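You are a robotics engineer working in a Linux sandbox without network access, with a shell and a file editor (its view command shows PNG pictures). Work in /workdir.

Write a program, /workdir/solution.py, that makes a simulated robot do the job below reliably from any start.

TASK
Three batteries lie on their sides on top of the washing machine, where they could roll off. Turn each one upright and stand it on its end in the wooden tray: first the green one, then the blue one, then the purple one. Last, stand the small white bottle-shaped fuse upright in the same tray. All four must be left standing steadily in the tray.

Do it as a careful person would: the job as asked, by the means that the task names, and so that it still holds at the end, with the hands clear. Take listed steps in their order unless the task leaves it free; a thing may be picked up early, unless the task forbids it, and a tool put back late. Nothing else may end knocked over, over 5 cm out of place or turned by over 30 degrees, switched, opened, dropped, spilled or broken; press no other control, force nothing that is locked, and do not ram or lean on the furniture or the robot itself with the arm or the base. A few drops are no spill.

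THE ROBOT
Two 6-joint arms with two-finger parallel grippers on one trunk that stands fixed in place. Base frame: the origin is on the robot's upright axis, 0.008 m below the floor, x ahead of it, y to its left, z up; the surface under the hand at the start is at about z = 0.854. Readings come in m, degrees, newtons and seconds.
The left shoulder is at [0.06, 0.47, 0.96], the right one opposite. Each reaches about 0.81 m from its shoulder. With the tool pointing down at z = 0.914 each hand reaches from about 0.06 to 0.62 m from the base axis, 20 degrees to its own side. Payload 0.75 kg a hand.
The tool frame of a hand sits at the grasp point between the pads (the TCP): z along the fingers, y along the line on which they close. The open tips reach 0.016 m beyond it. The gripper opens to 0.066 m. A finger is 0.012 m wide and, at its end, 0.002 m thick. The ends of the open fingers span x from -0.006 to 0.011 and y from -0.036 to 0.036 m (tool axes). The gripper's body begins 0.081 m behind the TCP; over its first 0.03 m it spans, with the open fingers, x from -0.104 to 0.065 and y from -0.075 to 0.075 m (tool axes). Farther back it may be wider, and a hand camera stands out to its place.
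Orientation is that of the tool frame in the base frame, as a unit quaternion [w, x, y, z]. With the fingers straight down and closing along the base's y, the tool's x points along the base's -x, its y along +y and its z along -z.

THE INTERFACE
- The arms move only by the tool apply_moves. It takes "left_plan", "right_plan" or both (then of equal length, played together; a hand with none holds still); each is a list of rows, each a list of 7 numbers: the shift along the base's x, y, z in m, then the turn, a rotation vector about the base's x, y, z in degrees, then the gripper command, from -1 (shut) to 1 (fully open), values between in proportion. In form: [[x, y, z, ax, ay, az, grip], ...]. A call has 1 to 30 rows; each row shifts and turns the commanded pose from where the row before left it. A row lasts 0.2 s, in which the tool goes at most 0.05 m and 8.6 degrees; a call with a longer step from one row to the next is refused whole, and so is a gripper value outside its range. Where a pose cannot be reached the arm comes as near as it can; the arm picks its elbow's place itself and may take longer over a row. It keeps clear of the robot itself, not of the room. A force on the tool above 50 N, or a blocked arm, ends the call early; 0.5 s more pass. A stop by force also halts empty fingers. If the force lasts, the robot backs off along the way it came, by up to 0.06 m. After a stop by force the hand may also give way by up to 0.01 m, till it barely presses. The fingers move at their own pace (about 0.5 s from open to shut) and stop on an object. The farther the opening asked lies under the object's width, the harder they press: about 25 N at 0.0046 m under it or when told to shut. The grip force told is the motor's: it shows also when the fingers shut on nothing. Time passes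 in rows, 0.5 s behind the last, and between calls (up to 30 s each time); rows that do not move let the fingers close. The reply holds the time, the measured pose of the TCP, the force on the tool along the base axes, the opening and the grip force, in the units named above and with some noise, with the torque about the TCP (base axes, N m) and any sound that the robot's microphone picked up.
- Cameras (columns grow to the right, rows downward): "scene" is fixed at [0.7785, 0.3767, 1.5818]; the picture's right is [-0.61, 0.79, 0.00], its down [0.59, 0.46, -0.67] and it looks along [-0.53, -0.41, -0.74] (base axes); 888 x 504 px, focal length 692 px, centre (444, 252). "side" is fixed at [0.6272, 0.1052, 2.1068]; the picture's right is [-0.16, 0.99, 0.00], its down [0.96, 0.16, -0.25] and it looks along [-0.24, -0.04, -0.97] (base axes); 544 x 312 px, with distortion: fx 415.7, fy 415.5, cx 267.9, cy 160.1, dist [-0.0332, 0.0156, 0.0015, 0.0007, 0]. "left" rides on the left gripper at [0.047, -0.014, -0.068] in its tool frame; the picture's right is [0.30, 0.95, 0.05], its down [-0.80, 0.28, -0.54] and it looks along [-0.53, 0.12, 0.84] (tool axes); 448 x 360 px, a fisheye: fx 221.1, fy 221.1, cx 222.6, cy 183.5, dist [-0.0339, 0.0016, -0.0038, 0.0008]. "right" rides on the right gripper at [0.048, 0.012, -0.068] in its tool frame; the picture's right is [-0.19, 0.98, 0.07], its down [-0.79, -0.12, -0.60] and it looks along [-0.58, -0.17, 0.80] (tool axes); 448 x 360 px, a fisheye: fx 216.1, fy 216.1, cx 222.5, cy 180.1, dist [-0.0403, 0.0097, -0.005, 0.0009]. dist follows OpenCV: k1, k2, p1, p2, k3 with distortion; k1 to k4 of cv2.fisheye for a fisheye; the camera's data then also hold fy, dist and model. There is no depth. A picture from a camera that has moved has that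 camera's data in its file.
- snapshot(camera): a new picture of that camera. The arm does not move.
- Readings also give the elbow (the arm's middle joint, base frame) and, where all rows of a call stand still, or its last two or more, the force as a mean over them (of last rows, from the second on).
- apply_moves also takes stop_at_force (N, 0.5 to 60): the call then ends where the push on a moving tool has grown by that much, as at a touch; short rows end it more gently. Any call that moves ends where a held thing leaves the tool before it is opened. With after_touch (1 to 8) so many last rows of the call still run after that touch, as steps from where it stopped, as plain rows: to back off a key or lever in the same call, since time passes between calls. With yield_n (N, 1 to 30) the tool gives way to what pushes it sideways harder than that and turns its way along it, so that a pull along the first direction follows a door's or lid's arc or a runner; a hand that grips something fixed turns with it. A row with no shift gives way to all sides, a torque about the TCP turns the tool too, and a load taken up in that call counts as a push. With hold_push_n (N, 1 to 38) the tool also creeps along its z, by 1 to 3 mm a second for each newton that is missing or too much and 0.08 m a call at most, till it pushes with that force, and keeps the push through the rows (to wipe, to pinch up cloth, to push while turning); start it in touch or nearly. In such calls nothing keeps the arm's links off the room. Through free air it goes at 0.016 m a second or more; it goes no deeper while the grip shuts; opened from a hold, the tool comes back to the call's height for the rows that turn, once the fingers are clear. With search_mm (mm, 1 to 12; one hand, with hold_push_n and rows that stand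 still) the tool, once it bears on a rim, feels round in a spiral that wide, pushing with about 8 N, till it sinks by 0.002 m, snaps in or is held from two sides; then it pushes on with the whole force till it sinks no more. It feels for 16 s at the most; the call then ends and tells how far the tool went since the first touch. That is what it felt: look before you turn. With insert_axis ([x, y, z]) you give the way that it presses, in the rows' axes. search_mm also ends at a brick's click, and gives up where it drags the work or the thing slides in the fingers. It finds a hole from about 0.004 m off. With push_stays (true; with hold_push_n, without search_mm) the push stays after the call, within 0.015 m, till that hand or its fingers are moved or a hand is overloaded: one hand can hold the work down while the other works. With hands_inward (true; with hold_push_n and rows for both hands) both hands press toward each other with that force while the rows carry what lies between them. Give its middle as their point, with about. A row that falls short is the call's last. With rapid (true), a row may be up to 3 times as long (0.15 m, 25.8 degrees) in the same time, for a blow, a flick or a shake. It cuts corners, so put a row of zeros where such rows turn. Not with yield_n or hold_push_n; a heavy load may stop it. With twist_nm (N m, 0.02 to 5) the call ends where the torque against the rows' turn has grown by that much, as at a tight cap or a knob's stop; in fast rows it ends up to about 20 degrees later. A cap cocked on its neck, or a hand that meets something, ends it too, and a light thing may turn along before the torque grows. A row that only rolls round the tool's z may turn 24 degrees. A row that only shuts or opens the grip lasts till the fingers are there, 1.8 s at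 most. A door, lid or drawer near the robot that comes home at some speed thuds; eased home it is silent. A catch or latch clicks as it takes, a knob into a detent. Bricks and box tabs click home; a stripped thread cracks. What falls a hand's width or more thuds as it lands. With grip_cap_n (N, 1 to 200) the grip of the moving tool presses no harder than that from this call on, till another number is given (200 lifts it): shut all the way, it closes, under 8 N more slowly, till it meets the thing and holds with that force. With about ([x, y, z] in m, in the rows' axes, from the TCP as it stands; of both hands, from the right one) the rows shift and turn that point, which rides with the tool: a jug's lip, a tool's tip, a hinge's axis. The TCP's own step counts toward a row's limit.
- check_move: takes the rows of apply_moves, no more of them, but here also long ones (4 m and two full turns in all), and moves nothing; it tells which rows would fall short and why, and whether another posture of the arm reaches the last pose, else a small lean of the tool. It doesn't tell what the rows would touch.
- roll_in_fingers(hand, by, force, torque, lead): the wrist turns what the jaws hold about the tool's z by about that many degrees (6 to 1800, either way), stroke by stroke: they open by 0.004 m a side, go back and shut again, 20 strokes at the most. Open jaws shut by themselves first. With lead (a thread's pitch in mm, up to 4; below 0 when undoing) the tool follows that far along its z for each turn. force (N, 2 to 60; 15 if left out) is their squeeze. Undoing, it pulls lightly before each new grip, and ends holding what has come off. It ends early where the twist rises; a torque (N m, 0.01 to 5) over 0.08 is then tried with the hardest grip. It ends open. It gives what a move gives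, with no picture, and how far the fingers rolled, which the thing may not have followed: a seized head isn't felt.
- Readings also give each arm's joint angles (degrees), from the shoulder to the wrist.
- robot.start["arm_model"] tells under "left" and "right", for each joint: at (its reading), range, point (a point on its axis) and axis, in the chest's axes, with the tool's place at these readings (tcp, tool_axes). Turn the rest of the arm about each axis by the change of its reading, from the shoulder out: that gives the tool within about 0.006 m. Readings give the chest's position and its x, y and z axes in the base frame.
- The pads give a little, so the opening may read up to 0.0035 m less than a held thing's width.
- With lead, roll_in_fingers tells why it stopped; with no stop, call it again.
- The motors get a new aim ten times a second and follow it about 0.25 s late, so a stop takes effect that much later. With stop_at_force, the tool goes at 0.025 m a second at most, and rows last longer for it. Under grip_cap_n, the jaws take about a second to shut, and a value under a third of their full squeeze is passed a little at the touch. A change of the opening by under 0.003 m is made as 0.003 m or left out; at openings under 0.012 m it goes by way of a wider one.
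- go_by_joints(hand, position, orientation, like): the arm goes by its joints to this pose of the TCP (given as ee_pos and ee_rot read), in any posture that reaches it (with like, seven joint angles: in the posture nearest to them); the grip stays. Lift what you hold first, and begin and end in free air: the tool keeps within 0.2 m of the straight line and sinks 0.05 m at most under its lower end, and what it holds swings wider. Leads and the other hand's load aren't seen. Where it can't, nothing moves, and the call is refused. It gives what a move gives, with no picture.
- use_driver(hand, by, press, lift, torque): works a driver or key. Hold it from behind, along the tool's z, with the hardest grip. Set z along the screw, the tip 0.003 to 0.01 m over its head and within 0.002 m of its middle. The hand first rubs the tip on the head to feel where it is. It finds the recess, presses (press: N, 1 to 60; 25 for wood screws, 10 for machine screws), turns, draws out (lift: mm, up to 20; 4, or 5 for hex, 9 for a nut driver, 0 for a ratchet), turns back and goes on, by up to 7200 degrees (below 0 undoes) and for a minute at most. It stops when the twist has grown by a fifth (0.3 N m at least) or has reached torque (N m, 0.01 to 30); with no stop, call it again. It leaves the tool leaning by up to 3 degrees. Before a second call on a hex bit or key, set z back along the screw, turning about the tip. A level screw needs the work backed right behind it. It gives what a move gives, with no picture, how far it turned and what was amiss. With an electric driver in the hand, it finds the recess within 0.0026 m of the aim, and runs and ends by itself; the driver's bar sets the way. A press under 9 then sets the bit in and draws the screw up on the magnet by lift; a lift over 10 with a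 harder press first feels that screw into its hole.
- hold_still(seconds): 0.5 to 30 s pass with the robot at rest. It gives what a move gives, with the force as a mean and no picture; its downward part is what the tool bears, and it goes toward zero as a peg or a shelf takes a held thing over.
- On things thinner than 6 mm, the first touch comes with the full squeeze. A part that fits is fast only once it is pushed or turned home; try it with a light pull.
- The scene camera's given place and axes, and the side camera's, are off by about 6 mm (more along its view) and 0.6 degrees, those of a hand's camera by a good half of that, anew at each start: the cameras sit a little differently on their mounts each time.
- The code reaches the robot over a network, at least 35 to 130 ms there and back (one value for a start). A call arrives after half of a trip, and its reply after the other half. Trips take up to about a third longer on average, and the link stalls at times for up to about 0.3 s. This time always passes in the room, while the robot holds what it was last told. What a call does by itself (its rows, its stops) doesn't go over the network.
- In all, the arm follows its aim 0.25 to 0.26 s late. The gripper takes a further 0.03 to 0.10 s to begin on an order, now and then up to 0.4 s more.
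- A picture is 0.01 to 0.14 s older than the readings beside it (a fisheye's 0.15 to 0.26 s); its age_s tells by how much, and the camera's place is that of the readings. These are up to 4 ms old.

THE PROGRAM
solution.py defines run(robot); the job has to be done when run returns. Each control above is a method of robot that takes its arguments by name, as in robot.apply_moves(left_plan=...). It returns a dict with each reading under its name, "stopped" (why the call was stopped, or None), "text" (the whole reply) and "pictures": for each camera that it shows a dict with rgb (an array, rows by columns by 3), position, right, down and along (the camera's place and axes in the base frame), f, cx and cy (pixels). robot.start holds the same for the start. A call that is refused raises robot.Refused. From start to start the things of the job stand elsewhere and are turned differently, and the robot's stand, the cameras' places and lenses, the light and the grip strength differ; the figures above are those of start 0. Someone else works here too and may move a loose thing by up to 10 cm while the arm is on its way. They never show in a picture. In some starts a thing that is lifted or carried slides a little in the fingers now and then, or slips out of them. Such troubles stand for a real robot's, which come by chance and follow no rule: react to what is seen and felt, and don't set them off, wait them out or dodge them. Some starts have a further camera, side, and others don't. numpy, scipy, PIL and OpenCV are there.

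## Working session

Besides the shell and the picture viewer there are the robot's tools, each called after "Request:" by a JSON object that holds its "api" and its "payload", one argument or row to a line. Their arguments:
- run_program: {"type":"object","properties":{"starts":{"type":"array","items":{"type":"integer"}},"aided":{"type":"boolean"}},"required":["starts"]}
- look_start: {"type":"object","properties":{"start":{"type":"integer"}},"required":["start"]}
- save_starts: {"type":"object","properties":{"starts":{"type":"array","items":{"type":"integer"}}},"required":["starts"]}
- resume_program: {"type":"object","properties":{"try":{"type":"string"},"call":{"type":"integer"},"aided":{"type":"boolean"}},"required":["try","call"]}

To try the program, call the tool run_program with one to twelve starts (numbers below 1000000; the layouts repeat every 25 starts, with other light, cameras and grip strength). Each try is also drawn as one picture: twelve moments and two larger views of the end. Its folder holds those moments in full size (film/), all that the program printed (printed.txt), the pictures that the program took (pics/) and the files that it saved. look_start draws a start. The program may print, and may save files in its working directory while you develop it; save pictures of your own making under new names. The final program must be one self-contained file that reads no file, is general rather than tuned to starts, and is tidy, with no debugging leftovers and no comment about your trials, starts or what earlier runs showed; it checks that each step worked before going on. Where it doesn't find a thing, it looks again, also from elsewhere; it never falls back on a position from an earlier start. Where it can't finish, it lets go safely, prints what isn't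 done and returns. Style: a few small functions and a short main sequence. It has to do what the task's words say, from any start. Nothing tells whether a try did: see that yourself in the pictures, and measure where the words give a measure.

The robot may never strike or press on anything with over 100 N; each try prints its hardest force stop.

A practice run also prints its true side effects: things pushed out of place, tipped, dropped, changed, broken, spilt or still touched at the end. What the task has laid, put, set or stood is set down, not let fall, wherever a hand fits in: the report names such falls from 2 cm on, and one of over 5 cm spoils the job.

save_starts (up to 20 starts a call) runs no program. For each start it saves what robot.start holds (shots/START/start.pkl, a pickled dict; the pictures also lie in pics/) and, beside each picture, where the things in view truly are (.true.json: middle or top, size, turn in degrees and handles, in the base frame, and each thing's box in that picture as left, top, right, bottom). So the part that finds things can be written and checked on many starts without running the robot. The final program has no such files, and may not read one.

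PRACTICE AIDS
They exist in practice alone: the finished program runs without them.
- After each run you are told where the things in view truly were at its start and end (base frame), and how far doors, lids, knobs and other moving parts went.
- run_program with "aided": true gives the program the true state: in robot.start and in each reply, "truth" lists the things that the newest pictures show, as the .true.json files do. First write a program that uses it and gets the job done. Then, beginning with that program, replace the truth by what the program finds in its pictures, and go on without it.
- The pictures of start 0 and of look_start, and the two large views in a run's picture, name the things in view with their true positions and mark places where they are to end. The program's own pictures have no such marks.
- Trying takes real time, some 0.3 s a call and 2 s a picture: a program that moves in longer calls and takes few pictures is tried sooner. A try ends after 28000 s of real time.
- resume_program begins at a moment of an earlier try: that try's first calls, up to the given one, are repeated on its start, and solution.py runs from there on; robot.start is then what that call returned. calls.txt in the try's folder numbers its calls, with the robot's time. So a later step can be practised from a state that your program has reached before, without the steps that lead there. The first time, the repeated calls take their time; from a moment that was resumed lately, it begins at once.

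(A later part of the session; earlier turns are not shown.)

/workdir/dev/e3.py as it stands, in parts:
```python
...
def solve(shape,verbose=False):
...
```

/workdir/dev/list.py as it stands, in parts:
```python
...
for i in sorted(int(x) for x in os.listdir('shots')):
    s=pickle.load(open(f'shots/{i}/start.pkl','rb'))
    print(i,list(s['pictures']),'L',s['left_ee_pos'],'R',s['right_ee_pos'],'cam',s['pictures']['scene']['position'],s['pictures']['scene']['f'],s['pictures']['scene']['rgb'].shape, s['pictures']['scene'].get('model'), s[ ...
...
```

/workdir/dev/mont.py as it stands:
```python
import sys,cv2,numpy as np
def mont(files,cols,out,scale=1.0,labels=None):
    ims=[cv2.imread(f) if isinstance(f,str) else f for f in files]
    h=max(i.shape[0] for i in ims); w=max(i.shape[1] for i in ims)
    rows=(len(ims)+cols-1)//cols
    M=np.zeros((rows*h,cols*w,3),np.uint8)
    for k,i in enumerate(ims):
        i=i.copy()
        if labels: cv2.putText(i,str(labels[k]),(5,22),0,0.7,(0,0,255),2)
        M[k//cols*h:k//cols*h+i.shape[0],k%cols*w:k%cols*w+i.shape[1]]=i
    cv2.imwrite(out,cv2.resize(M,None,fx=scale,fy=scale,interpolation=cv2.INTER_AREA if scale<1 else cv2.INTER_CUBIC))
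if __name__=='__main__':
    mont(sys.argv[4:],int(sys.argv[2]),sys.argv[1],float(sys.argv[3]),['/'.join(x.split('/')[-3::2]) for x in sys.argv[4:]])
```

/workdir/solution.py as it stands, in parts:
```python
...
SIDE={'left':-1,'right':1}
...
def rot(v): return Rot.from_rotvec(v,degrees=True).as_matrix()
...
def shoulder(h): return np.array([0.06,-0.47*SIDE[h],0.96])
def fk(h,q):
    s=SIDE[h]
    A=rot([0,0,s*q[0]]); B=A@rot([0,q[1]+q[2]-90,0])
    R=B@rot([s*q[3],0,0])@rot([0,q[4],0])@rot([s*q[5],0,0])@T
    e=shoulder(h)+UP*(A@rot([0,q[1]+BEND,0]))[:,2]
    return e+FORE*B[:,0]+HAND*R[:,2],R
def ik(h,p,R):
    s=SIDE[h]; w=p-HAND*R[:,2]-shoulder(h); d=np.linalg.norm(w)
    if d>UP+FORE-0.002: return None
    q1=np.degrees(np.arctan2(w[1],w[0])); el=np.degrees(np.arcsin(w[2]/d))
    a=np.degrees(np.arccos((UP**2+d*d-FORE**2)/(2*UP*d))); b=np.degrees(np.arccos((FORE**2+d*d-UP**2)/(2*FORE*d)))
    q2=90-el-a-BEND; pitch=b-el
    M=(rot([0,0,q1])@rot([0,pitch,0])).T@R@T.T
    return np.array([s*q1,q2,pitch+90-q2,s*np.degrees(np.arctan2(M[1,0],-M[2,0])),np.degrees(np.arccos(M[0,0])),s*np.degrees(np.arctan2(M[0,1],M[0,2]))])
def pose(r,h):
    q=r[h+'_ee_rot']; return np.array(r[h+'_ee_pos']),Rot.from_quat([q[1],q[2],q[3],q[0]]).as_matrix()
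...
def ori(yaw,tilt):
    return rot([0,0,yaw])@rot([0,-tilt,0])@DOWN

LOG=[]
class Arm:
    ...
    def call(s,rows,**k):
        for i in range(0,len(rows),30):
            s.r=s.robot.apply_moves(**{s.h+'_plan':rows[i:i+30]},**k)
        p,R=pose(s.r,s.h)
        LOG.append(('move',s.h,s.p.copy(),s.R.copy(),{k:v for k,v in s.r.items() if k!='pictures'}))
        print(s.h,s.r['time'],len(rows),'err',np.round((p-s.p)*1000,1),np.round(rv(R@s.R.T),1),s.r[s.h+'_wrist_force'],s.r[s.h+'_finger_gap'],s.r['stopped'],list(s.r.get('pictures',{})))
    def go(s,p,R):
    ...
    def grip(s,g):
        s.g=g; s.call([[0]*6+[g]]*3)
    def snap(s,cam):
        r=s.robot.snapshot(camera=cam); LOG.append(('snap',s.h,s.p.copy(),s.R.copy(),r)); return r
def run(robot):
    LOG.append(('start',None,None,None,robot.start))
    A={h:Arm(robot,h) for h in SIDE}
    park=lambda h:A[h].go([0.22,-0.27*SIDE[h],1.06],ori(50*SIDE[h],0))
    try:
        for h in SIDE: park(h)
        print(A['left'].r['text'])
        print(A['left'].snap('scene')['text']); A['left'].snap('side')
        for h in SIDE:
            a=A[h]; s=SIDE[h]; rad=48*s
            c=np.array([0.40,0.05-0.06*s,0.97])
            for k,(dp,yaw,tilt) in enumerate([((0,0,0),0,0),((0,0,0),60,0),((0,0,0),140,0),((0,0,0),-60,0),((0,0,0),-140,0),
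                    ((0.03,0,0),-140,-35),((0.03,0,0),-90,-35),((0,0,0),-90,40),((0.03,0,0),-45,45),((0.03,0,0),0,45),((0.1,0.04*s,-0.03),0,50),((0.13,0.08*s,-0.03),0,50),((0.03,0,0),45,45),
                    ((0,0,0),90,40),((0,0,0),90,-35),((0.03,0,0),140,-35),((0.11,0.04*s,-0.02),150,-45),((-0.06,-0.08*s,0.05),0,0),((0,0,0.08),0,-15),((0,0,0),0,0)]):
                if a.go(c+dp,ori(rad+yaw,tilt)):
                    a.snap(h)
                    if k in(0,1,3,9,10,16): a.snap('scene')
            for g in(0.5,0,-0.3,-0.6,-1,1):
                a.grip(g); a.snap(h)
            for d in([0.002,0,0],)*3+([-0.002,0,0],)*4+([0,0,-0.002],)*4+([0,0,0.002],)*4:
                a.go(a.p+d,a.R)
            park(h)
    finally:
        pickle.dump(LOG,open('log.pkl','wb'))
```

View /workdir/pics/a.png

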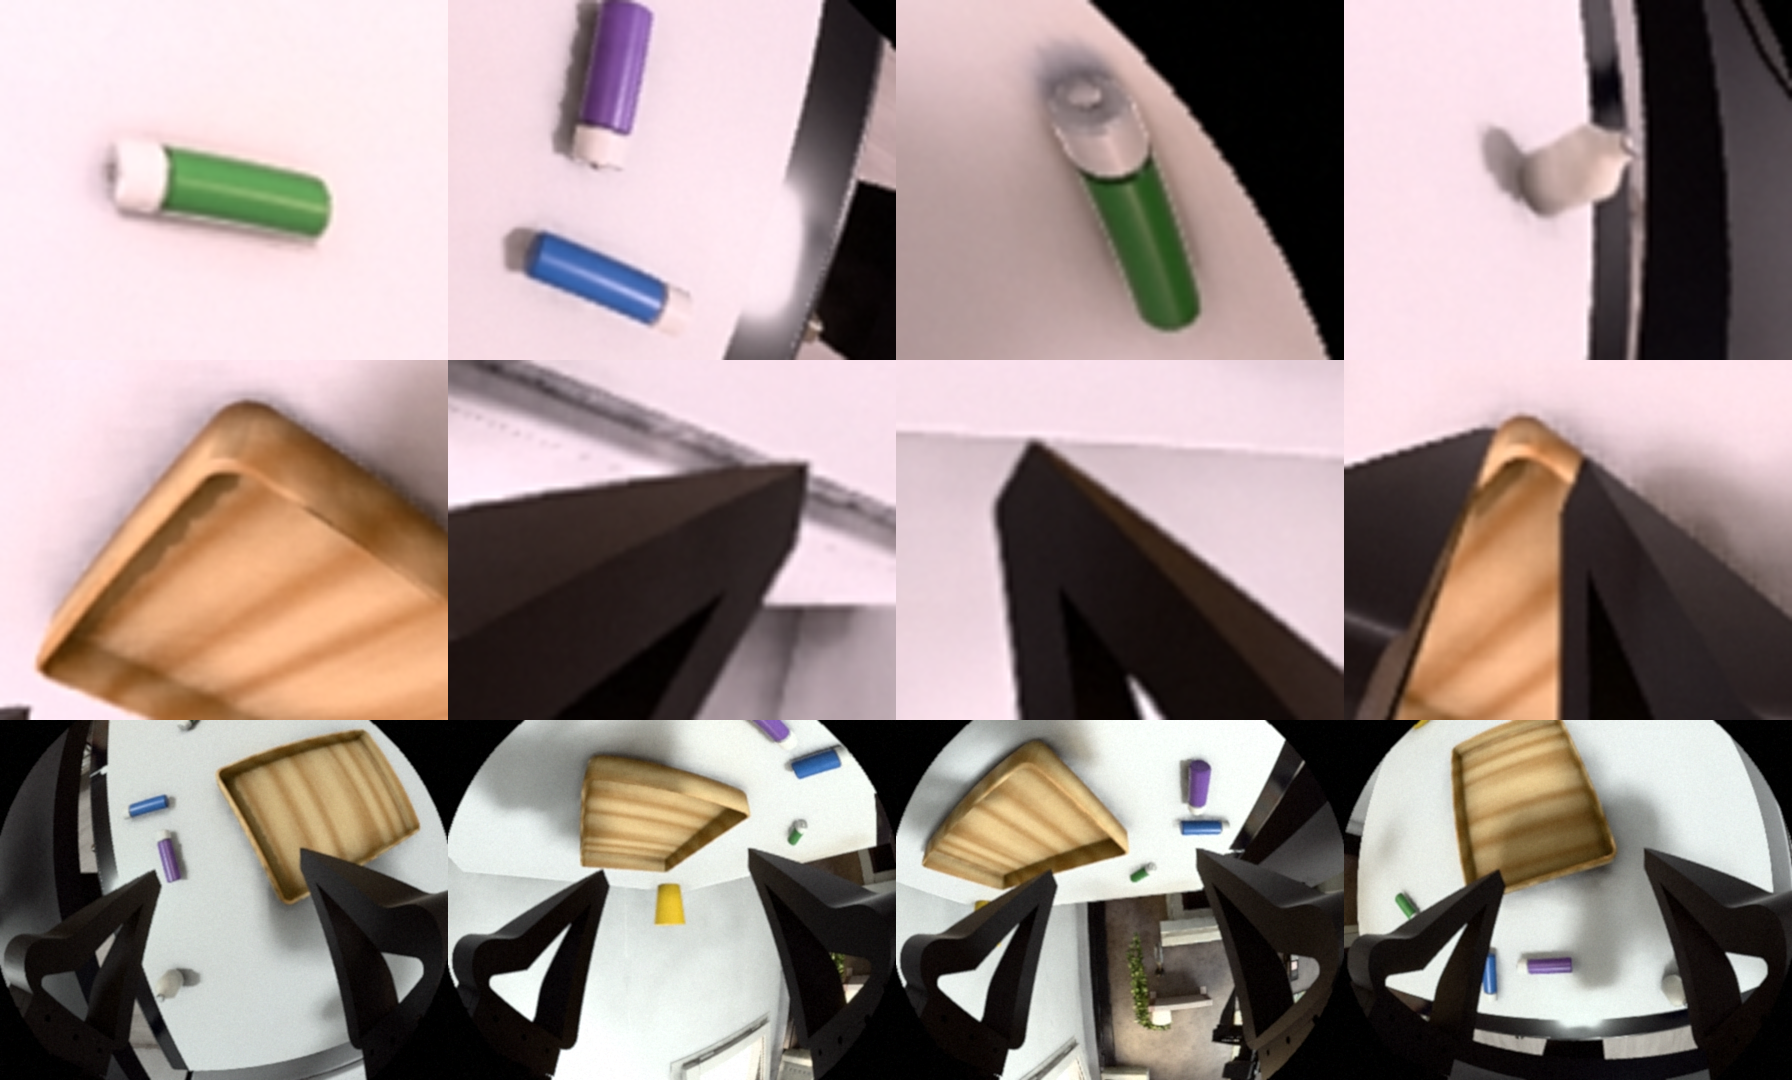

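```bash
cd /workdir; python3 - <<'E'
s=open('solution.py').read()
s=s[:s.index('def run(robot)')].replace("        print(s.h,s.r['time']","        if 0: print(s.h,s.r['time']")+'''
def run(robot):
    np.set_printoptions(precision=2,suppress=True,linewidth=200,formatter={'float':lambda x:'%5.2f'%x})
    LOG.append(('start',None,None,None,robot.start))
    A={h:Arm(robot,h) for h in SIDE}
    tray=[np.array(t['top']) for t in robot.start['truth'] if 'top' in t and 'tray' in t['name']][0]
    park=lambda h:A[h].go([0.22,-0.27*SIDE[h],1.06],ori(50*SIDE[h],0))
    try:
        for h in SIDE: park(h)
        A['left'].snap('scene')
        if 'side' in robot.start['pictures']: A['left'].snap('side')
        for h in SIDE:
            a=A[h]; s=SIDE[h]; d=tray-shoulder(h); d[2]=0; dist=np.linalg.norm(d); d/=dist; rad=np.degrees(np.arctan2(d[1],d[0]))
            for k,(r,az,z,yaw,tilt) in enumerate([(0.48,0,0.16,0,0),(0.52,10,0.12,60*s,0),(0.52,10,0.08,-60*s,0),(0.56,10,0.09,150,-37),(0.56,12,0.08,-150,-37),(0.52,5,0.09,-90*s,-37),
                     (dist-0.04,0,0.14,0,30),(dist-0.02,0,0.11,40,45),(dist-0.02,0,0.11,-40,45),(dist,0,0.08,0,52),(dist+0.02,0,0.06,-20*s,52)]):
                p=shoulder(h)+rot([0,0,az*s])@d*r; p[2]=tray[2]+z
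                if a.go(p,ori(rad+az*s+yaw,tilt)):
                    a.snap(h)
                    if k in(0,3,6,9):
                        q=ik(h,a.p,a.R); w=np.array([2,-2.5,-2,3,3,3]); out=[]
                        for t in(q+w,q,q+w):
                            a.go(*fk(h,t)); out.append(ik(h,*pose(a.r,h))-t)
                        print(h[0],k,np.abs(out[1]-out[2])/2,np.abs(out[1]-out[0])/2)
            for g in(0,-0.6,1):
                a.grip(g); a.snap(h)
            park(h)
    finally:
        pickle.dump(LOG,open('log.pkl','wb'))
'''
open('solution.py','w').write(s)
E
```

```text
(no output)
```

Request:
{"api": "run_program", "payload": {
  "starts": [26,29,34,43,55],
  "aided": true
}}

```text
start 26: the program crashed; ended at 151 s after 70 calls; force stops 0; side effects: none; picture: runs/004_start26/film.png
truly, at the start (base frame, m): rechargeable cell middle [0.45, 0.246, 0.862], turned 90.0 degrees; peg tray top [0.547, 0.039, 0.859], turned -109.0 degrees; rechargeable cell middle [0.381, 0.039, 0.862], turned 158.0 degrees; rechargeable cell middle [0.438, 0.168, 0.862], turned -156.0 degrees; bottle fuse middle [0.495, -0.097, 0.876], turned 126.0 degrees; washing machine power button middle [0.289, -0.159, 0.809], slid to -0.0 (shut 0.0, open 0.003); soap drawer middle [0.414, 0.247, 0.787], slid to 0.0 (shut 0.0, open 0.19); washing machine program dial middle [0.299, 0.073, 0.806], turned to -24.0 degrees (shut -120.0, open 120.0); washing machine start button middle [0.286, -0.199, 0.809], slid to -0.0 (shut 0.0, open 0.003); peg tray middle [0.547, 0.039, 0.867], turned -109.0 degrees; beaker middle [0.673, 0.27, 0.902], turned 40.0 degrees; lid middle [0.799, 0.226, 1.044], turned -177.0 degrees
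truly, at the end (base frame, m): rechargeable cell middle [0.45, 0.246, 0.862], turned 90.0 degrees; peg tray top [0.547, 0.039, 0.859], turned -109.0 degrees; rechargeable cell middle [0.381, 0.039, 0.862], turned 158.0 degrees; rechargeable cell middle [0.438, 0.168, 0.862], turned -156.0 degrees; bottle fuse middle [0.495, -0.097, 0.876], turned 126.0 degrees; peg tray middle [0.547, 0.039, 0.867], turned -109.0 degrees; washing machine program dial middle [0.299, 0.073, 0.806], turned to -24.0 degrees (shut -120.0, open 120.0); beaker middle [0.673, 0.27, 0.902], turned 40.0 degrees; soap drawer middle [0.414, 0.247, 0.787], slid to 0.0 (shut 0.0, open 0.19); box of plasters middle [0.764, -0.215, 0.907], turned 45.0 degrees; washing machine power button middle [0.289, -0.159, 0.809], slid to -0.0 (shut 0.0, open 0.003); lid middle [0.799, 0.226, 1.044], turned -177.0 degrees; furniture polish can middle [0.799, 0.226, 0.952], turned -177.0 degrees; washing machine start button middle [0.286, -0.199, 0.809], slid to -0.0 (shut 0.0, open 0.003)
truly, parts that move: washing machine power button slides from 0 (shut) to 3 (open) mm: -0 at the start, -0 to -0 on the way, -0 at the end; soap drawer slides from 0 (shut) to 190 (open) mm: 0 at the start, 0 to 0 on the way, 0 at the end; washing machine program dial turns from -120 (shut) to 120 (open) degrees: -24 at the start, -24 to -24 on the way, -24 at the end; washing machine start button slides from 0 (shut) to 3 (open) mm: -0 at the start, -0 to -0 on the way, -0 at the end
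l 0 [ 0.20  1.30  0.18  0.19  0.02  0.20] [ 0.04  1.04  0.15  0.23  0.05  0.08]
l 3 [ 0.16  1.13  0.48  0.18  0.10  0.18] [ 0.08  1.13  0.37  0.34  0.16  0.04]
l 6 [ 0.21  1.26  0.54  0.12  0.28  0.04] [ 0.24  1.24  0.65  0.06  0.37  0.23]
l 9 [ 0.06  1.26  0.04  1.43  0.04  1.36] [ 0.09  1.26  0.08  1.42  0.10  1.22]
r 0 [ 0.02  1.12  0.27  0.33  0.21  0.06] [ 0.02  0.93  0.05  0.19  0.17  0.10]
r 3 [ 0.17  1.24  0.29  0.04  0.11  0.15] [ 0.18  1.24  0.36  0.05  0.20  0.27]
skip [ 0.49  0.03  1.04]
Traceback (most recent call last):
  File "solution.py", line 76, in run
    a.go(*fk(h,t)); out.append(ik(h,*pose(a.r,h))-t)
                               ~~~~~~~~~~~~~~~~~~^~
TypeError: unsupported operand type(s) for -: 'NoneType' and 'float'

start 29: the program ran to its end; ended at 190 s after 92 calls; force stops 0; side effects: none; picture: runs/004_start29/film.png
truly, at the start (base frame, m): rechargeable cell middle [0.367, -0.054, 0.857], turned 15.0 degrees; peg tray top [0.538, 0.009, 0.853], turned -84.0 degrees; recycling stand middle [-2.068, -1.564, 0.353], turned -88.0 degrees; rechargeable cell middle [0.339, 0.246, 0.857], turned -69.0 degrees; rechargeable cell middle [0.426, 0.15, 0.857], turned 48.0 degrees; bottle fuse middle [0.45, -0.1, 0.87], turned 107.0 degrees; washing machine program dial middle [0.278, 0.031, 0.8], turned to -24.0 degrees (shut -120.0, open 120.0); washing machine power button middle [0.289, -0.2, 0.803], slid to -0.0 (shut 0.0, open 0.003); washing machine start button middle [0.29, -0.24, 0.803], slid to -0.0 (shut 0.0, open 0.003); soap drawer middle [0.377, 0.215, 0.782], slid to 0.0 (shut 0.0, open 0.19); peg tray middle [0.538, 0.009, 0.862], turned -84.0 degrees
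truly, at the end (base frame, m): rechargeable cell middle [0.367, -0.054, 0.857], turned 15.0 degrees; peg tray top [0.538, 0.009, 0.853], turned -84.0 degrees; recycling stand middle [-2.068, -1.564, 0.353], turned -88.0 degrees; rechargeable cell middle [0.339, 0.246, 0.857], turned -69.0 degrees; rechargeable cell middle [0.426, 0.15, 0.857], turned 48.0 degrees; bottle fuse middle [0.45, -0.1, 0.87], turned 107.0 degrees; washing machine start button middle [0.29, -0.24, 0.803], slid to -0.0 (shut 0.0, open 0.003); washing machine power button middle [0.289, -0.2, 0.803], slid to -0.0 (shut 0.0, open 0.003); soap drawer middle [0.377, 0.215, 0.782], slid to 0.0 (shut 0.0, open 0.19); washing machine program dial middle [0.278, 0.031, 0.8], turned to -24.0 degrees (shut -120.0, open 120.0); dryer water tank middle [0.436, -0.487, 0.792], turned -89.0 degrees
truly, parts that move: washing machine program dial turns from -120 (shut) to 120 (open) degrees: -24 at the start, -24 to -24 on the way, -24 at the end; washing machine power button slides from 0 (shut) to 3 (open) mm: -0 at the start, -0 to -0 on the way, -0 at the end; washing machine start button slides from 0 (shut) to 3 (open) mm: -0 at the start, -0 to -0 on the way, -0 at the end; soap drawer slides from 0 (shut) to 190 (open) mm: 0 at the start, 0 to 0 on the way, 0 at the end
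l 0 [ 0.08  0.98  0.58  0.19  0.28  0.11] [ 0.04  1.10  0.38  0.29  0.17  0.07]
l 3 [ 0.11  1.25  0.13  0.16  0.00  0.22] [ 0.10  1.28  0.03  0.47  0.00  0.10]
l 6 [ 0.11  1.24  0.10  0.11  0.00  0.15] [ 0.05  1.24  0.16  0.31  0.08  0.09]
l 9 [ 0.11  1.18  0.63  0.49  0.31  0.18] [ 0.13  1.23  0.58  0.31  0.41  0.01]
r 0 [ 0.14  1.15  0.36  0.08  0.29  0.23] [ 0.17  1.08  0.49  0.00  0.31  0.31]
r 3 [ 0.22  1.06  0.47  0.17  0.32  0.12] [ 0.14  1.06  0.29  0.28  0.14  0.00]
r 6 [ 0.07  1.22  0.15  0.16  0.15  0.12] [ 0.12  1.18  0.01  0.18  0.12  0.15]
r 9 [ 0.07  1.22  0.32  0.64  0.08  0.51] [ 0.04  1.23  0.30  0.94  0.13  0.95]

start 34: the program crashed; ended at 151 s after 70 calls; force stops 0; side effects: none; picture: runs/004_start34/film.png
truly, at the start (base frame, m): rechargeable cell middle [0.41, 0.24, 0.846], turned -147.0 degrees; peg tray top [0.515, 0.126, 0.842], turned -75.0 degrees; recycling stand middle [-2.001, -1.622, 0.343], turned -84.0 degrees; rechargeable cell middle [0.343, 0.039, 0.846], turned -5.0 degrees; rechargeable cell middle [0.401, 0.353, 0.846], turned -130.0 degrees; bottle fuse middle [0.353, -0.022, 0.86], turned -61.0 degrees; washing machine power button middle [0.263, -0.109, 0.793], slid to -0.0 (shut 0.0, open 0.003); washing machine program dial middle [0.237, 0.122, 0.79], turned to -24.0 degrees (shut -120.0, open 120.0); washing machine start button middle [0.266, -0.148, 0.793], slid to -0.0 (shut 0.0, open 0.003); peg tray middle [0.515, 0.126, 0.851], turned -75.0 degrees; gel for burns tube middle [0.586, 0.339, 0.895], turned -52.0 degrees; soap drawer middle [0.324, 0.312, 0.771], slid to 0.0 (shut 0.0, open 0.19)
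truly, at the end (base frame, m): rechargeable cell middle [0.41, 0.24, 0.846], turned -147.0 degrees; peg tray top [0.515, 0.126, 0.842], turned -75.0 degrees; recycling stand middle [-2.001, -1.622, 0.343], turned -84.0 degrees; rechargeable cell middle [0.343, 0.039, 0.846], turned -5.0 degrees; rechargeable cell middle [0.401, 0.353, 0.846], turned -130.0 degrees; bottle fuse middle [0.353, -0.022, 0.86], turned -61.0 degrees; peg tray middle [0.515, 0.126, 0.851], turned -75.0 degrees; gel for burns tube middle [0.586, 0.339, 0.895], turned -52.0 degrees; soap drawer middle [0.324, 0.312, 0.771], slid to 0.0 (shut 0.0, open 0.19); washing machine program dial middle [0.237, 0.122, 0.79], turned to -24.0 degrees (shut -120.0, open 120.0)
truly, parts that move: washing machine power button slides from 0 (shut) to 3 (open) mm: -0 at the start, -0 to -0 on the way, -0 at the end; washing machine program dial turns from -120 (shut) to 120 (open) degrees: -24 at the start, -24 to -24 on the way, -24 at the end; washing machine start button slides from 0 (shut) to 3 (open) mm: -0 at the start, -0 to -0 on the way, -0 at the end; soap drawer slides from 0 (shut) to 190 (open) mm: 0 at the start, 0 to 0 on the way, 0 at the end; tumble dryer program dial turns from -100 (shut) to 100 (open) degrees: -100 at the start, -100 to -100 on the way, -100 at the end
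l 0 [ 0.06  1.05  0.17  0.09  0.16  0.05] [ 0.09  1.27  0.14  0.17  0.21  0.01]
l 3 [ 0.19  1.22  0.17  0.04  0.12  0.19] [ 0.14  1.05  0.37  0.08  0.18  0.06]
l 6 [ 0.12  1.08  0.47  0.09  0.22  0.00] [ 0.16  1.11  0.33  0.20  0.11  0.10]
skip [ 0.52  0.13  0.92]
r 0 [ 0.14  1.00  0.70  0.18  0.46  0.21] [ 0.09  1.06  0.53  0.28  0.29  0.16]
r 3 [ 0.14  1.25  0.21  0.10  0.11  0.41] [ 0.15  1.16  0.39  0.12  0.02  0.17]
skip [ 0.49  0.09  0.98]
skip [ 0.50  0.11  0.95]
skip [ 0.50  0.11  0.95]
Traceback (most recent call last):
  File "solution.py", line 76, in run
    a.go(*fk(h,t)); out.append(ik(h,*pose(a.r,h))-t)
                               ~~~~~~~~~~~~~~~~~~^~
TypeError: unsupported operand type(s) for -: 'NoneType' and 'float'

start 43: the program ran to its end; ended at 151 s after 75 calls; force stops 0; side effects: none; picture: runs/004_start43/film.png
truly, at the start (base frame, m): rechargeable cell middle [0.483, 0.113, 0.853], turned -78.0 degrees; peg tray top [0.574, -0.069, 0.85], turned -86.0 degrees; rechargeable cell middle [0.547, 0.032, 0.853], turned -96.0 degrees; rechargeable cell middle [0.527, -0.178, 0.853], turned 48.0 degrees; bottle fuse middle [0.437, -0.171, 0.867], turned 96.0 degrees; washing machine power button middle [0.304, -0.268, 0.8], slid to -0.0 (shut 0.0, open 0.003); washing machine program dial middle [0.32, -0.037, 0.797], turned to -24.0 degrees (shut -120.0, open 120.0); soap drawer middle [0.439, 0.135, 0.778], slid to 0.0 (shut 0.0, open 0.19); washing machine start button middle [0.3, -0.308, 0.8], slid to -0.0 (shut 0.0, open 0.003); peg tray middle [0.574, -0.069, 0.859], turned -86.0 degrees
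truly, at the end (base frame, m): rechargeable cell middle [0.483, 0.113, 0.853], turned -78.0 degrees; peg tray top [0.574, -0.069, 0.85], turned -86.0 degrees; rechargeable cell middle [0.547, 0.032, 0.853], turned -96.0 degrees; rechargeable cell middle [0.527, -0.178, 0.853], turned 48.0 degrees; bottle fuse middle [0.437, -0.171, 0.867], turned 96.0 degrees; washing machine power button middle [0.304, -0.268, 0.8], slid to -0.0 (shut 0.0, open 0.003); washing machine start button middle [0.3, -0.308, 0.8], slid to -0.0 (shut 0.0, open 0.003); washing machine program dial middle [0.32, -0.037, 0.797], turned to -24.0 degrees (shut -120.0, open 120.0); soap drawer middle [0.439, 0.135, 0.778], slid to 0.0 (shut 0.0, open 0.19); dryer water tank middle [0.416, -0.57, 0.789], turned -95.0 degrees; peg tray middle [0.574, -0.069, 0.859], turned -86.0 degrees
truly, parts that move: washing machine power button slides from 0 (shut) to 3 (open) mm: -0 at the start, -0 to -0 on the way, -0 at the end; washing machine program dial turns from -120 (shut) to 120 (open) degrees: -24 at the start, -24 to -24 on the way, -24 at the end; soap drawer slides from 0 (shut) to 190 (open) mm: 0 at the start, 0 to 0 on the way, 0 at the end; washing machine start button slides from 0 (shut) to 3 (open) mm: -0 at the start, -0 to -0 on the way, -0 at the end
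l 0 [ 0.13  1.08  0.52  0.13  0.37  0.24] [ 0.05  1.09  0.35  0.15  0.28  0.07]
l 3 [ 0.12  1.21  0.15  0.15  0.19  0.29] [ 0.12  1.27  0.09  0.29  0.12  0.06]
skip [ 0.55 -0.04  0.99]
skip [ 0.56 -0.05  0.96]
skip [ 0.56 -0.05  0.96]
l 9 [ 0.02  1.28  0.07  0.78  0.12  0.62] [ 0.05  1.36  0.27  0.50  0.07  0.49]
skip [ 0.59 -0.08  0.91]
r 0 [ 0.13  1.22  0.05  0.12  0.15  0.19] [ 0.18  1.16  0.31  0.10  0.30  0.12]
r 3 [ 0.17  1.13  0.23  0.01  0.29  0.25] [ 0.20  1.09  0.28  0.09  0.31  0.22]
r 6 [ 0.09  1.17  0.16  0.09  0.05  0.04] [ 0.12  1.24  0.01  0.08  0.03  0.06]
skip [ 0.57 -0.07  0.93]

start 55: the program ran to its end; ended at 161 s after 75 calls; force stops 0; side effects: none; picture: runs/004_start55/film.png
truly, at the start (base frame, m): rechargeable cell middle [0.414, 0.224, 0.854], turned 81.0 degrees; peg tray top [0.529, 0.12, 0.851], turned -101.0 degrees; rechargeable cell middle [0.41, 0.302, 0.854], turned 91.0 degrees; rechargeable cell middle [0.422, -0.005, 0.854], turned -161.0 degrees; bottle fuse middle [0.458, -0.055, 0.868], turned -144.0 degrees; washing machine power button middle [0.306, -0.115, 0.801], slid to -0.0 (shut 0.0, open 0.003); washing machine start button middle [0.31, -0.155, 0.801], slid to -0.0 (shut 0.0, open 0.003); washing machine program dial middle [0.276, 0.115, 0.798], turned to -24.0 degrees (shut -120.0, open 120.0); soap drawer middle [0.359, 0.307, 0.779], slid to 0.0 (shut 0.0, open 0.19); peg tray middle [0.529, 0.12, 0.859], turned -101.0 degrees
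truly, at the end (base frame, m): rechargeable cell middle [0.414, 0.224, 0.854], turned 81.0 degrees; peg tray top [0.529, 0.12, 0.851], turned -101.0 degrees; rechargeable cell middle [0.41, 0.302, 0.854], turned 91.0 degrees; rechargeable cell middle [0.422, -0.005, 0.854], turned -161.0 degrees; bottle fuse middle [0.458, -0.055, 0.868], turned -144.0 degrees; washing machine start button middle [0.31, -0.155, 0.801], slid to -0.0 (shut 0.0, open 0.003); washing machine program dial middle [0.276, 0.115, 0.798], turned to -24.0 degrees (shut -120.0, open 120.0); washing machine power button middle [0.306, -0.115, 0.801], slid to -0.0 (shut 0.0, open 0.003); dryer water tank middle [0.476, -0.388, 0.79], turned -84.0 degrees; peg tray middle [0.529, 0.12, 0.859], turned -101.0 degrees; tumble dryer program dial middle [0.338, -0.613, 0.795], turned to -100.0 degrees (shut -100.0, open 100.0)
truly, parts that move: washing machine power button slides from 0 (shut) to 3 (open) mm: -0 at the start, -0 to -0 on the way, -0 at the end; washing machine start button slides from 0 (shut) to 3 (open) mm: -0 at the start, -0 to -0 on the way, -0 at the end; washing machine program dial turns from -120 (shut) to 120 (open) degrees: -24 at the start, -24 to -24 on the way, -24 at the end; soap drawer slides from 0 (shut) to 190 (open) mm: 0 at the start, 0 to 0 on the way, 0 at the end; tumble dryer program dial turns from -100 (shut) to 100 (open) degrees: -100 at the start, -100 to -100 on the way, -100 at the end
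l 0 [ 0.10  1.16  0.24  0.29  0.20  0.20] [ 0.06  1.04  0.55  0.34  0.38  0.01]
l 3 [ 0.13  0.99  0.40  0.12  0.15  0.15] [ 0.15  1.14  0.33  0.22  0.13  0.31]
l 6 [ 0.08  1.12  0.30  0.53  0.26  0.32] [ 0.02  1.23  0.10  0.41  0.07  0.12]
skip [ 0.53  0.12  0.93]
r 0 [ 0.10  1.09  0.13  0.33  0.02  0.02] [ 0.15  1.02  0.34  0.31  0.23  0.05]
r 3 [ 0.15  1.05  0.14  0.07  0.04  0.34] [ 0.14  1.22  0.03  0.28  0.09  0.25]
skip [ 0.50  0.09  0.99]
skip [ 0.52  0.10  0.96]
skip [ 0.52  0.10  0.96]
skip [ 0.50  0.14  0.97]
skip [ 0.50  0.14  0.97]
r 9 [ 1.00  1.25  1.00  1.50  1.50  1.50] [ 1.00  1.25  1.00  1.50  1.50  1.50]
skip [ 0.54  0.14  0.91]
```

```bash
cd /workdir; cat > dev/core0.py <<'E'
import cv2, pickle, json, glob, sys
import numpy as np
from scipy import ndimage as ndi
from scipy.optimize import least_squares
from scipy.spatial.transform import Rotation
np.set_printoptions(precision=2,suppress=True,linewidth=200,formatter={'float':lambda x:'%6.2f'%x})
SIDE={'left':-1,'right':1}
X,Y,Z=np.eye(3)
T=np.array([[0,0,1.],[0,1,0],[-1,0,0]])
UP,FORE,HAND,BEND=0.3059,0.3,0.1997,11.3
def rot(v): return cv2.Rodrigues(np.radians(np.asarray(v,float)))[0]
def rv(R): return Rotation.from_matrix(R).as_rotvec(degrees=True)
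def unit(v): return v/(np.linalg.norm(v,axis=-1,keepdims=True)+1e-12)
def frame(a):
    u=unit(np.cross(a,[0.31,0.77,0.56])); return np.array([u,np.cross(a,u),a]).T
def shoulder(h): return np.array([0.06,-0.47*SIDE[h],0.96])
def fk(h,q,full=False):
    s=SIDE[h]
    A=rot([0,0,s*q[0]]); B=A@rot([0,q[1]+q[2]-90,0]); C=B@rot([s*q[3],0,0])
    R=C@rot([0,q[4],0])@rot([s*q[5],0,0])@T
    e=shoulder(h)+UP*(A@rot([0,q[1]+BEND,0]))[:,2]; w=e+FORE*B[:,0]; p=w+HAND*R[:,2]
    if full:
        pts=[shoulder(h),shoulder(h),e,w,w,w]; ax=[s*Z,A[:,1],A[:,1],s*B[:,0],C[:,1],s*R[:,2]]
        ms=[(1,0.8,shoulder(h)+(e-shoulder(h))*0.7),(2,0.32,e+0.105*B[:,0]),(3,0.41,e+0.25*B[:,0]),(4,0.115,w+0.047*R[:,2]),(5,0.85,p+R@[-0.017,0,-0.09])]
        return np.array([sum(np.cross(c-pts[j],-9.81*m*Z)@ax[j] for k,m,c in ms if k>=j) for j in range(6)])
    return p,R
def pose(r,h):
    q=r[h+'_ee_rot']; return np.array(r[h+'_ee_pos']),Rotation.from_quat([q[1],q[2],q[3],q[0]]).as_matrix()
def joints(r,h): return np.delete(np.array(r[h+'_joint angles']),2)
HUES={'green':(85,165),'blue':(192,245),'purple':(252,315),'tray':(15,55)}
class View:
    def __init__(s,d,half=0.5):
        s.rgb=d['rgb']; s.c=np.array(d['position'],float)
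        s.R=Rotation.from_matrix(np.array([d['right'],d['down'],d['along']]).T).as_matrix()
        s.K=np.array([[d['f'],0,d['cx']-half],[0,d.get('fy',d['f']),d['cy']-half],[0,0,1]]); s.D=np.array(d.get('dist',[0]*5),float); s.fish=d.get('model')=='fisheye'
        im=cv2.GaussianBlur(s.rgb.astype(np.float32),(0,0),0.6); g=im.min(2); s.im=im/np.median(im[g>=np.percentile(g,85)],0)
        h,sat,val=cv2.cvtColor(s.im,cv2.COLOR_RGB2HSV).transpose(2,0,1)
        s.mask={k:cv2.morphologyEx(((h>lo)&(h<hi)&(sat>0.28)&(sat*val>0.09)).astype(np.float32),cv2.MORPH_CLOSE,np.ones((3,3))) for k,(lo,hi) in HUES.items()}
        s.mask['finger']=(val<0.35).astype(np.float32); s.val=val
        s.mask['fuse']=((val>0.3)&(sat<0.35)).astype(np.float32)
    def pix(s,Q):
        if s.fish:
            r=np.hypot(Q[:,0],Q[:,1])+1e-12; t=np.arctan2(r,Q[:,2]); t=t*np.polyval([*s.D[::-1],1],t*t)
            return Q[:,:2]*(t/r)[:,None]*np.diag(s.K)[:2]+s.K[:2,2]
        return cv2.projectPoints(Q,np.zeros(3),np.zeros(3),s.K,s.D)[0][:,0]
def sample(im,uv):
    return cv2.remap(im,uv.astype(np.float32),None,cv2.INTER_LINEAR)
def outline(V,eye,n,ax=None):
    Q=(V-eye)@frame(unit(V.mean(0)-eye) if ax is None else ax)
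    H=V[cv2.convexHull((Q[:,:2]/Q[:,2:]).astype(np.float32),returnPoints=False)[:,0]]
    idx=cv2.convexHull((Q[:,:2]/Q[:,2:]).astype(np.float32),returnPoints=False)[:,0]; idx=np.r_[idx,idx[0]]
    s=np.r_[0,np.cumsum(np.linalg.norm(np.diff(V[idx],axis=0),axis=1))]
    t=(np.arange(n)+0.5)/n*s[-1]; k=np.searchsorted(s,t)-1; f=(t-s[k])/(s[k+1]-s[k])
    return idx[k],idx[k+1],f[:,None]
def edges(v,name,A,B,reach):
    u=v.pix(A); t=unit(v.pix(A+0.001*unit(B))-u); n=np.c_[t[:,1],-t[:,0]]
    s=np.arange(-reach-5,reach+5.01,0.5); uv=u[:,None]+s[:,None]*n[:,None]
    col=sample(v.im,uv); g=np.linalg.norm(np.gradient(col,axis=1),axis=2); m=sample(v.mask[name],uv)
    step=ndi.correlate1d(m,np.r_[np.ones(7),0,-np.ones(7)]/7,axis=1,mode='nearest')
    if name=='fuse': step=np.roll(m,5,1)*np.minimum(g/0.012,1+g*5)
    k=np.argmax(np.where(abs(s)<=reach,step-0.2*abs(s)/reach,-1),1); i=np.arange(len(u))
    ok=step[i,k]>0.6
    k=np.argmax(g*(abs(s-s[k][:,None])<=1.5),1); w=(g*(abs(s-s[k][:,None])<=1.5)-0.5*g[i,k][:,None]).clip(0)
    d=(w*s).sum(1)/(w.sum(1)+1e-9)
    ok&=col[i,k+7].max(1)>0.38
    return u+d[:,None]*n,n,ok
ang=np.linspace(0,2*np.pi,32,endpoint=False)
def lathe(prof): return np.vstack([np.c_[r*np.cos(ang),r*np.sin(ang),0*ang+z] for z,r in prof])/1000
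def tray_pts(hw,hl,H,rad,inset):
    t=np.radians(np.concatenate([np.linspace(0,90,6)+90*k for k in range(4)]))
    sx=np.repeat([1,-1,-1,1],6); sy=np.repeat([1,1,-1,-1],6)
    return np.vstack([np.c_[sx*(hw-rad)+(rad-k)*np.cos(t),sy*(hl-rad)+(rad-k)*np.sin(t),0*t+z] for z,k in((0,inset),(H,0))])/1000
def finger_pts(gap,sgn,p):
    x1,x2,th,x3,x4,th2,dy=p
    return np.array([[x,sgn*(gap*500+dy+y),z] for z,xs,t in((16,(x1,x2),th),(-20,(x3,x4),th2)) for x in xs for y in(0,t)])/1000
E
cat > dev/f1.py <<'E'
from core0 import *
from mont import mont
from scipy.sparse import lil_matrix
D=[]
for i in range(40):
    s=pickle.load(open(f'shots/{i}/start.pkl','rb'))
    for h in SIDE:
        v=View(s['pictures'][h]); p,R=pose(s,h); D.append([v,R.T@(v.c-p),R.T@v.R,s[h+'_finger_gap']])
P=np.array([-2,6,1,-12,16,9,0.]); M=np.zeros((len(D),6))
def cam(d,m): return d[1]+m[:3]/1000,d[2]@rot(m[3:])
def pts(d,m,P,sg,o):
    V=finger_pts(d[3],sg,P); c,R=cam(d,m); a,b,f=o; return (V[a]+f*(V[b]-V[a])-c)@R,(V[b]-V[a])@R,V[a]+f*(V[b]-V[a])
def meas(d,m,reach):
    out=[]
    for sg in(-1,1):
        o=outline(finger_pts(d[3],sg,P),cam(d,m)[0],70); A,B,W=pts(d,m,P,sg,o); u,n,ok=edges(d[0],'finger',A,B,reach); ok&=W[:,2]>-0.019
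        out.append((sg,[x[ok] for x in o],u[ok],n[ok]))
    return out
def res(d,m,P,E): return np.concatenate([((d[0].pix(pts(d,m,P,sg,o)[0])-u)*n).sum(1) for sg,o,u,n in E]+[m/[3,3,3,.3,.3,.3]*0.5])
for it,reach in enumerate((25,20,12,8,5,4,3,3)):
    E=[meas(d,m,reach) for d,m in zip(D,M)]
    for rep in range(3):
        H=np.diag([1e-3]*6+[1e6]);g=np.zeros(7);keep=[]
        for d,m,e in zip(D,M,E):
            r=res(d,m,P,e); J=np.array([(res(d,m+x[:6],P+x[6:],e)-r)*100 for x in np.eye(13)*0.01]).T; w=1/(1+(r/(reach/4))**2); w[-6:]=1
            A=J.T@(J*w[:,None]); b=J.T@(w*r); K=np.linalg.inv(A[:6,:6]); H+=A[6:,6:]-A[6:,:6]@K@A[:6,6:]; g+=b[6:]-A[6:,:6]@K@b[:6]; keep.append((K,A[:6,6:],b[:6]))
        dP=-np.linalg.solve(H,g); P=P+dP
        for m,(K,A,b) in zip(M,keep): m-=K@(b+A@dP)
    print(P,M.mean(0),M.std(0),np.median([np.median(abs(res(d,m,P,e))) for d,m,e in zip(D,M,E)]))
print(M[::2].mean(0),M[1::2].mean(0))
ims=[]
for d,m,e in list(zip(D,M,E))[:4]:
    im=cv2.resize(d[0].rgb[...,::-1],None,fx=2,fy=2)
    for sg,o,u,n in e:
        for a,b in zip(u,d[0].pix(pts(d,m,P,sg,o)[0])): cv2.circle(im,tuple(np.round(a*2+.5).astype(int)),1,(0,255,0));cv2.circle(im,tuple(np.round(b*2+.5).astype(int)),1,(0,0,255))
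    ims.append(im[200:600,100:800])
mont(ims,2,'pics/a.png')
E
python3 dev/f1.py
```

```text
[ -2.58   7.31   1.31  -7.93  18.19   7.57  -0.00] [  0.00  -0.76  -0.87   0.31   0.07   0.37] [  2.68   4.07   3.83   0.88   1.53   0.85] 0.25983365548263837
[ -2.78   7.63   0.17  -8.29  17.91   7.92  -0.00] [ -0.00  -0.40  -1.25   0.24  -0.13   0.55] [  2.54   3.86   4.34   0.63   1.43   1.27] 0.20786727807482108
[ -2.60   7.69   0.12  -8.24  18.05   7.70  -0.00] [ -0.00  -0.64  -1.03   0.25  -0.01   0.41] [  2.45   3.36   3.95   0.56   1.15   0.95] 0.20405492642758877
[ -2.47   7.92  -0.29  -8.26  18.01   7.93  -0.00] [ -0.00  -0.73  -0.78   0.25   0.02   0.28] [  2.44   3.22   3.78   0.48   1.06   0.82] 0.18625546208176308
[  1.76  10.39  -2.59  -9.03  19.19  11.93   0.00] [  0.00  -0.80   6.48   0.11   0.04   0.17] [  2.44   2.78   3.37   0.28   0.35   0.45] 0.12405184501060501
[  1.26  10.11  -2.25  -9.08  18.59  12.22   0.00] [  0.00  -0.82   5.59   0.14   0.04   0.09] [  2.42   2.86   3.20   0.28   0.46   0.28] 0.12090781362631212
[  1.39  10.19  -2.32  -9.11  18.64  12.32   0.00] [  0.00  -0.84   5.84   0.14   0.05   0.07] [  2.43   2.82   3.16   0.26   0.43   0.27] 0.12443442902824371
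[  1.38  10.19  -2.32  -9.11  18.61  12.38   0.00] [  0.00  -0.85   5.84   0.14   0.06   0.07] [  2.43   2.83   3.15   0.26   0.43   0.27] 0.11968953761552592
[  0.17   1.38   5.68   0.19  -0.32  -0.08] [ -0.17  -3.07   5.99   0.09   0.43   0.21]
```

View /workdir/pics/a.png

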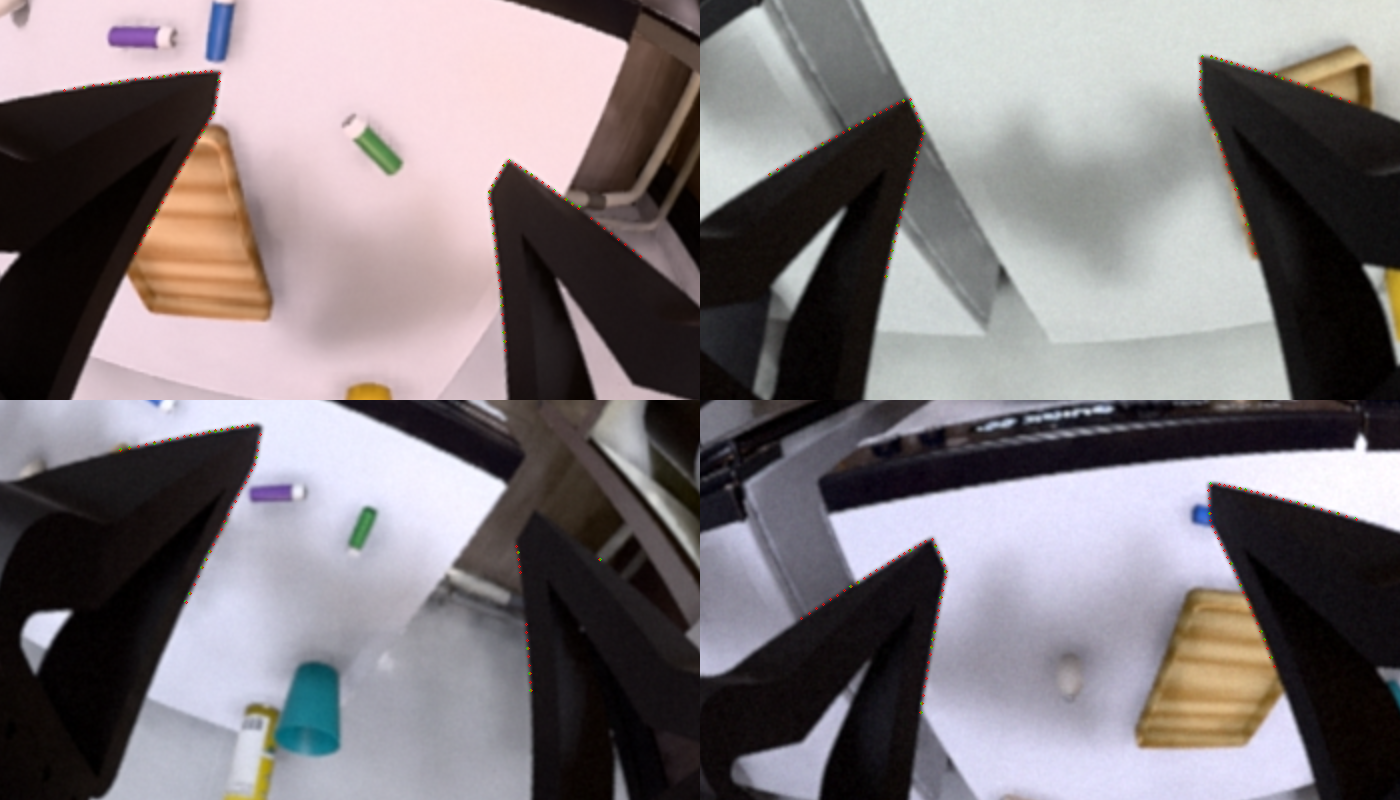

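```bash
cd /workdir; python3 - <<'E'
s=open('dev/core0.py').read()
s=s[:s.index('def finger_pts')]+'''def finger_pts(gap,sgn,p):
    x1,x2,th,x3,x4,th2,dy,dy2,zt=p
    return np.array([[x,sgn*(gap*500+y),z] for z,xs,ys in((zt,(x1,x2),(dy,dy+th)),(-20,(x3,x4),(dy2,th2))) for x in xs for y in ys])/1000
'''
open('dev/core0.py','w').write(s)
E
cat > dev/f1.py <<'E'
from core0 import *
from mont import mont
D=[]
def item(pic,r,h):
    v=View(pic); p,R=pose(r,h); return [v,R.T@(v.c-p),R.T@v.R,r[h+'_finger_gap']]
for i in range(40):
    s=pickle.load(open(f'shots/{i}/start.pkl','rb'))
    for h in SIDE: D.append([item(s['pictures'][h],s,h)])
for f in sorted(glob.glob('runs/00[34]*/log.pkl')):
    G={h:[] for h in SIDE}
    for k,h,p,R,r in pickle.load(open(f,'rb')):
        if k=='move': last=r
        if k=='snap' and h in r['pictures'] and last[h+'_finger_gap']>0.005: G[h].append((r['pictures'][h],last,h))
    for h in SIDE: D.append([item(*a) for a in G[h][-4:]])
P=np.array([-2.5,7.5,1,-8,18,9,-1,0,16.]); M=np.zeros((len(D),6))
def cam(d,m): return d[1]+m[:3]/1000,d[2]@rot(m[3:])
def pts(d,m,P,sg,o):
    V=finger_pts(d[3],sg,P); c,R=cam(d,m); a,b,f=o; return (V[a]+f*(V[b]-V[a])-c)@R,(V[b]-V[a])@R,V[a]+f*(V[b]-V[a])
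def meas(ds,m,reach):
    out=[]
    for d in ds:
      for sg in(-1,1):
        o=outline(finger_pts(d[3],sg,P),cam(d,m)[0],70); A,B,W=pts(d,m,P,sg,o); u,n,ok=edges(d[0],'finger',A,B,reach); ok&=W[:,2]>-0.019
        out.append((d,sg,[x[ok] for x in o],u[ok],n[ok]))
    return out
def res(m,P,E): return np.concatenate([((d[0].pix(pts(d,m,P,sg,o)[0])-u)*n).sum(1) for d,sg,o,u,n in E]+[m/[3,3,3,.3,.3,.3]*1.5])
for it,reach in enumerate((25,20,12,8,5,4,3,3)):
    E=[meas(d,m,reach) for d,m in zip(D,M)]
    for rep in range(3):
        H=np.diag([1e-3,1e-3,1e6]+[1e-3]*6);g=np.zeros(9);keep=[]
        for m,e in zip(M,E):
            r=res(m,P,e); J=np.array([(res(m+x[:6],P+x[6:],e)-r)*100 for x in np.eye(15)*0.01]).T; w=1/(1+(r/(reach/4))**2); w[-6:]=1
            A=J.T@(J*w[:,None]); b=J.T@(w*r); K=np.linalg.inv(A[:6,:6]); H+=A[6:,6:]-A[6:,:6]@K@A[:6,6:]; g+=b[6:]-A[6:,:6]@K@b[:6]; keep.append((K,A[:6,6:],b[:6]))
        dP=-np.linalg.solve(H,g); P=P+dP
        for m,(K,A,b) in zip(M,keep): m-=K@(b+A@dP)
    print(P,M.mean(0),M.std(0),np.median([np.median(abs(res(m,P,e))) for m,e in zip(M,E)]))
print(M[::2].mean(0),M[1::2].mean(0)); print(M[80:]); print(M[[0,1,52,53,58,59,68,69]]); print([np.median(abs(res(m,P,e))).round(2) for m,e in list(zip(M,E))[80:]])
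E
python3 dev/f1.py
```

```text
[ -2.92   7.36   1.00 -14.22  15.97  15.15   0.28   3.13  17.24] [ -0.00  -0.62   0.08  -0.01  -0.00   0.17] [  2.59   1.90   3.62   0.19   0.23   0.42] 0.20448064126718263
[ -2.85   7.31   1.00 -15.55  14.86  17.69   0.24   3.69  17.29] [ -0.00  -0.65   0.03  -0.01  -0.00   0.16] [  2.72   1.97   3.53   0.12   0.11   0.34] 0.15110253907792467
[ -2.77   7.38   1.00 -15.61  14.60  18.14   0.23   3.73  16.95] [ -0.00  -0.66  -0.02  -0.00  -0.01   0.09] [  2.71   1.96   3.39   0.09   0.08   0.19] 0.13994887077562573
[ -2.69   7.42   1.00 -15.58  14.55  18.21   0.22   3.71  16.88] [ -0.00  -0.67   0.00  -0.00  -0.00   0.07] [  2.71   1.96   3.36   0.08   0.07   0.16] 0.13482342471754696
[ -2.65   7.44   1.00 -15.55  14.52  18.26   0.20   3.70  16.81] [ -0.00  -0.67  -0.00   0.00  -0.00   0.05] [  2.71   1.96   3.34   0.06   0.07   0.15] 0.1300645834461107
[ -2.64   7.45   1.00 -15.54  14.52  18.26   0.20   3.70  16.79] [ -0.00  -0.67   0.00   0.00  -0.00   0.05] [  2.71   1.96   3.34   0.06   0.06   0.15] 0.13074044146912212
[ -2.63   7.45   1.00 -15.52  14.51  18.27   0.20   3.69  16.77] [ -0.00  -0.67   0.00   0.00  -0.00   0.05] [  2.71   1.97   3.33   0.06   0.06   0.15] 0.12801826110038408
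[ -2.63   7.45   1.00 -15.53  14.51  18.27   0.20   3.69  16.78] [ -0.00  -0.67   0.00   0.00  -0.00   0.05] [  2.71   1.97   3.33   0.06   0.06   0.15] 0.1262259977074145
[  0.26  -0.30   0.01  -0.01   0.02   0.02] [ -0.26  -1.04  -0.00   0.01  -0.02   0.08]
[[ -0.11   0.52   0.42  -0.10   0.01   0.04]
 [ -1.74  -0.84   0.45  -0.08   0.09  -0.11]
 [ -5.13  -1.47   1.34  -0.14   0.05  -0.08]
 [ -1.04  -0.06   0.48  -0.00  -0.06   0.05]
 [  4.02   0.20  -5.24   0.08   0.06  -0.14]
 [  5.91  -1.81  -5.84   0.01  -0.02   0.27]
 [  4.87   3.22   2.55  -0.08   0.22  -0.10]
 [ -2.12  -0.46  -3.31   0.02   0.02  -0.21]
 [  0.15  -2.45  -3.21  -0.07   0.09   0.06]
 [  0.46   1.19  -4.62   0.06   0.14   0.27]
 [ -1.90  -1.18   1.35  -0.02   0.21   0.25]
 [ -1.66  -0.69  -2.15   0.13   0.17   0.06]]
[[ -0.18   0.33   0.46  -0.01  -0.01   0.03]
 [ -1.71  -0.41   0.11  -0.06  -0.03  -0.03]
 [ -5.31  -1.36   1.13  -0.07  -0.01  -0.03]
 [ -0.87  -0.30   0.10   0.04  -0.03   0.11]
 [  3.98  -0.07  -5.13   0.08   0.05  -0.16]
 [  5.69  -1.52  -5.50   0.04  -0.10   0.19]
 [  4.72   3.45   2.53   0.00   0.08   0.06]
 [ -1.93  -0.35  -3.00  -0.03  -0.00  -0.17]]
[np.float64(0.18), np.float64(0.13), np.float64(0.29), np.float64(0.22), np.float64(0.21), np.float64(0.22), np.float64(0.17), np.float64(0.2), np.float64(0.2), np.float64(0.18), np.float64(0.16), np.float64(0.22)]
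```

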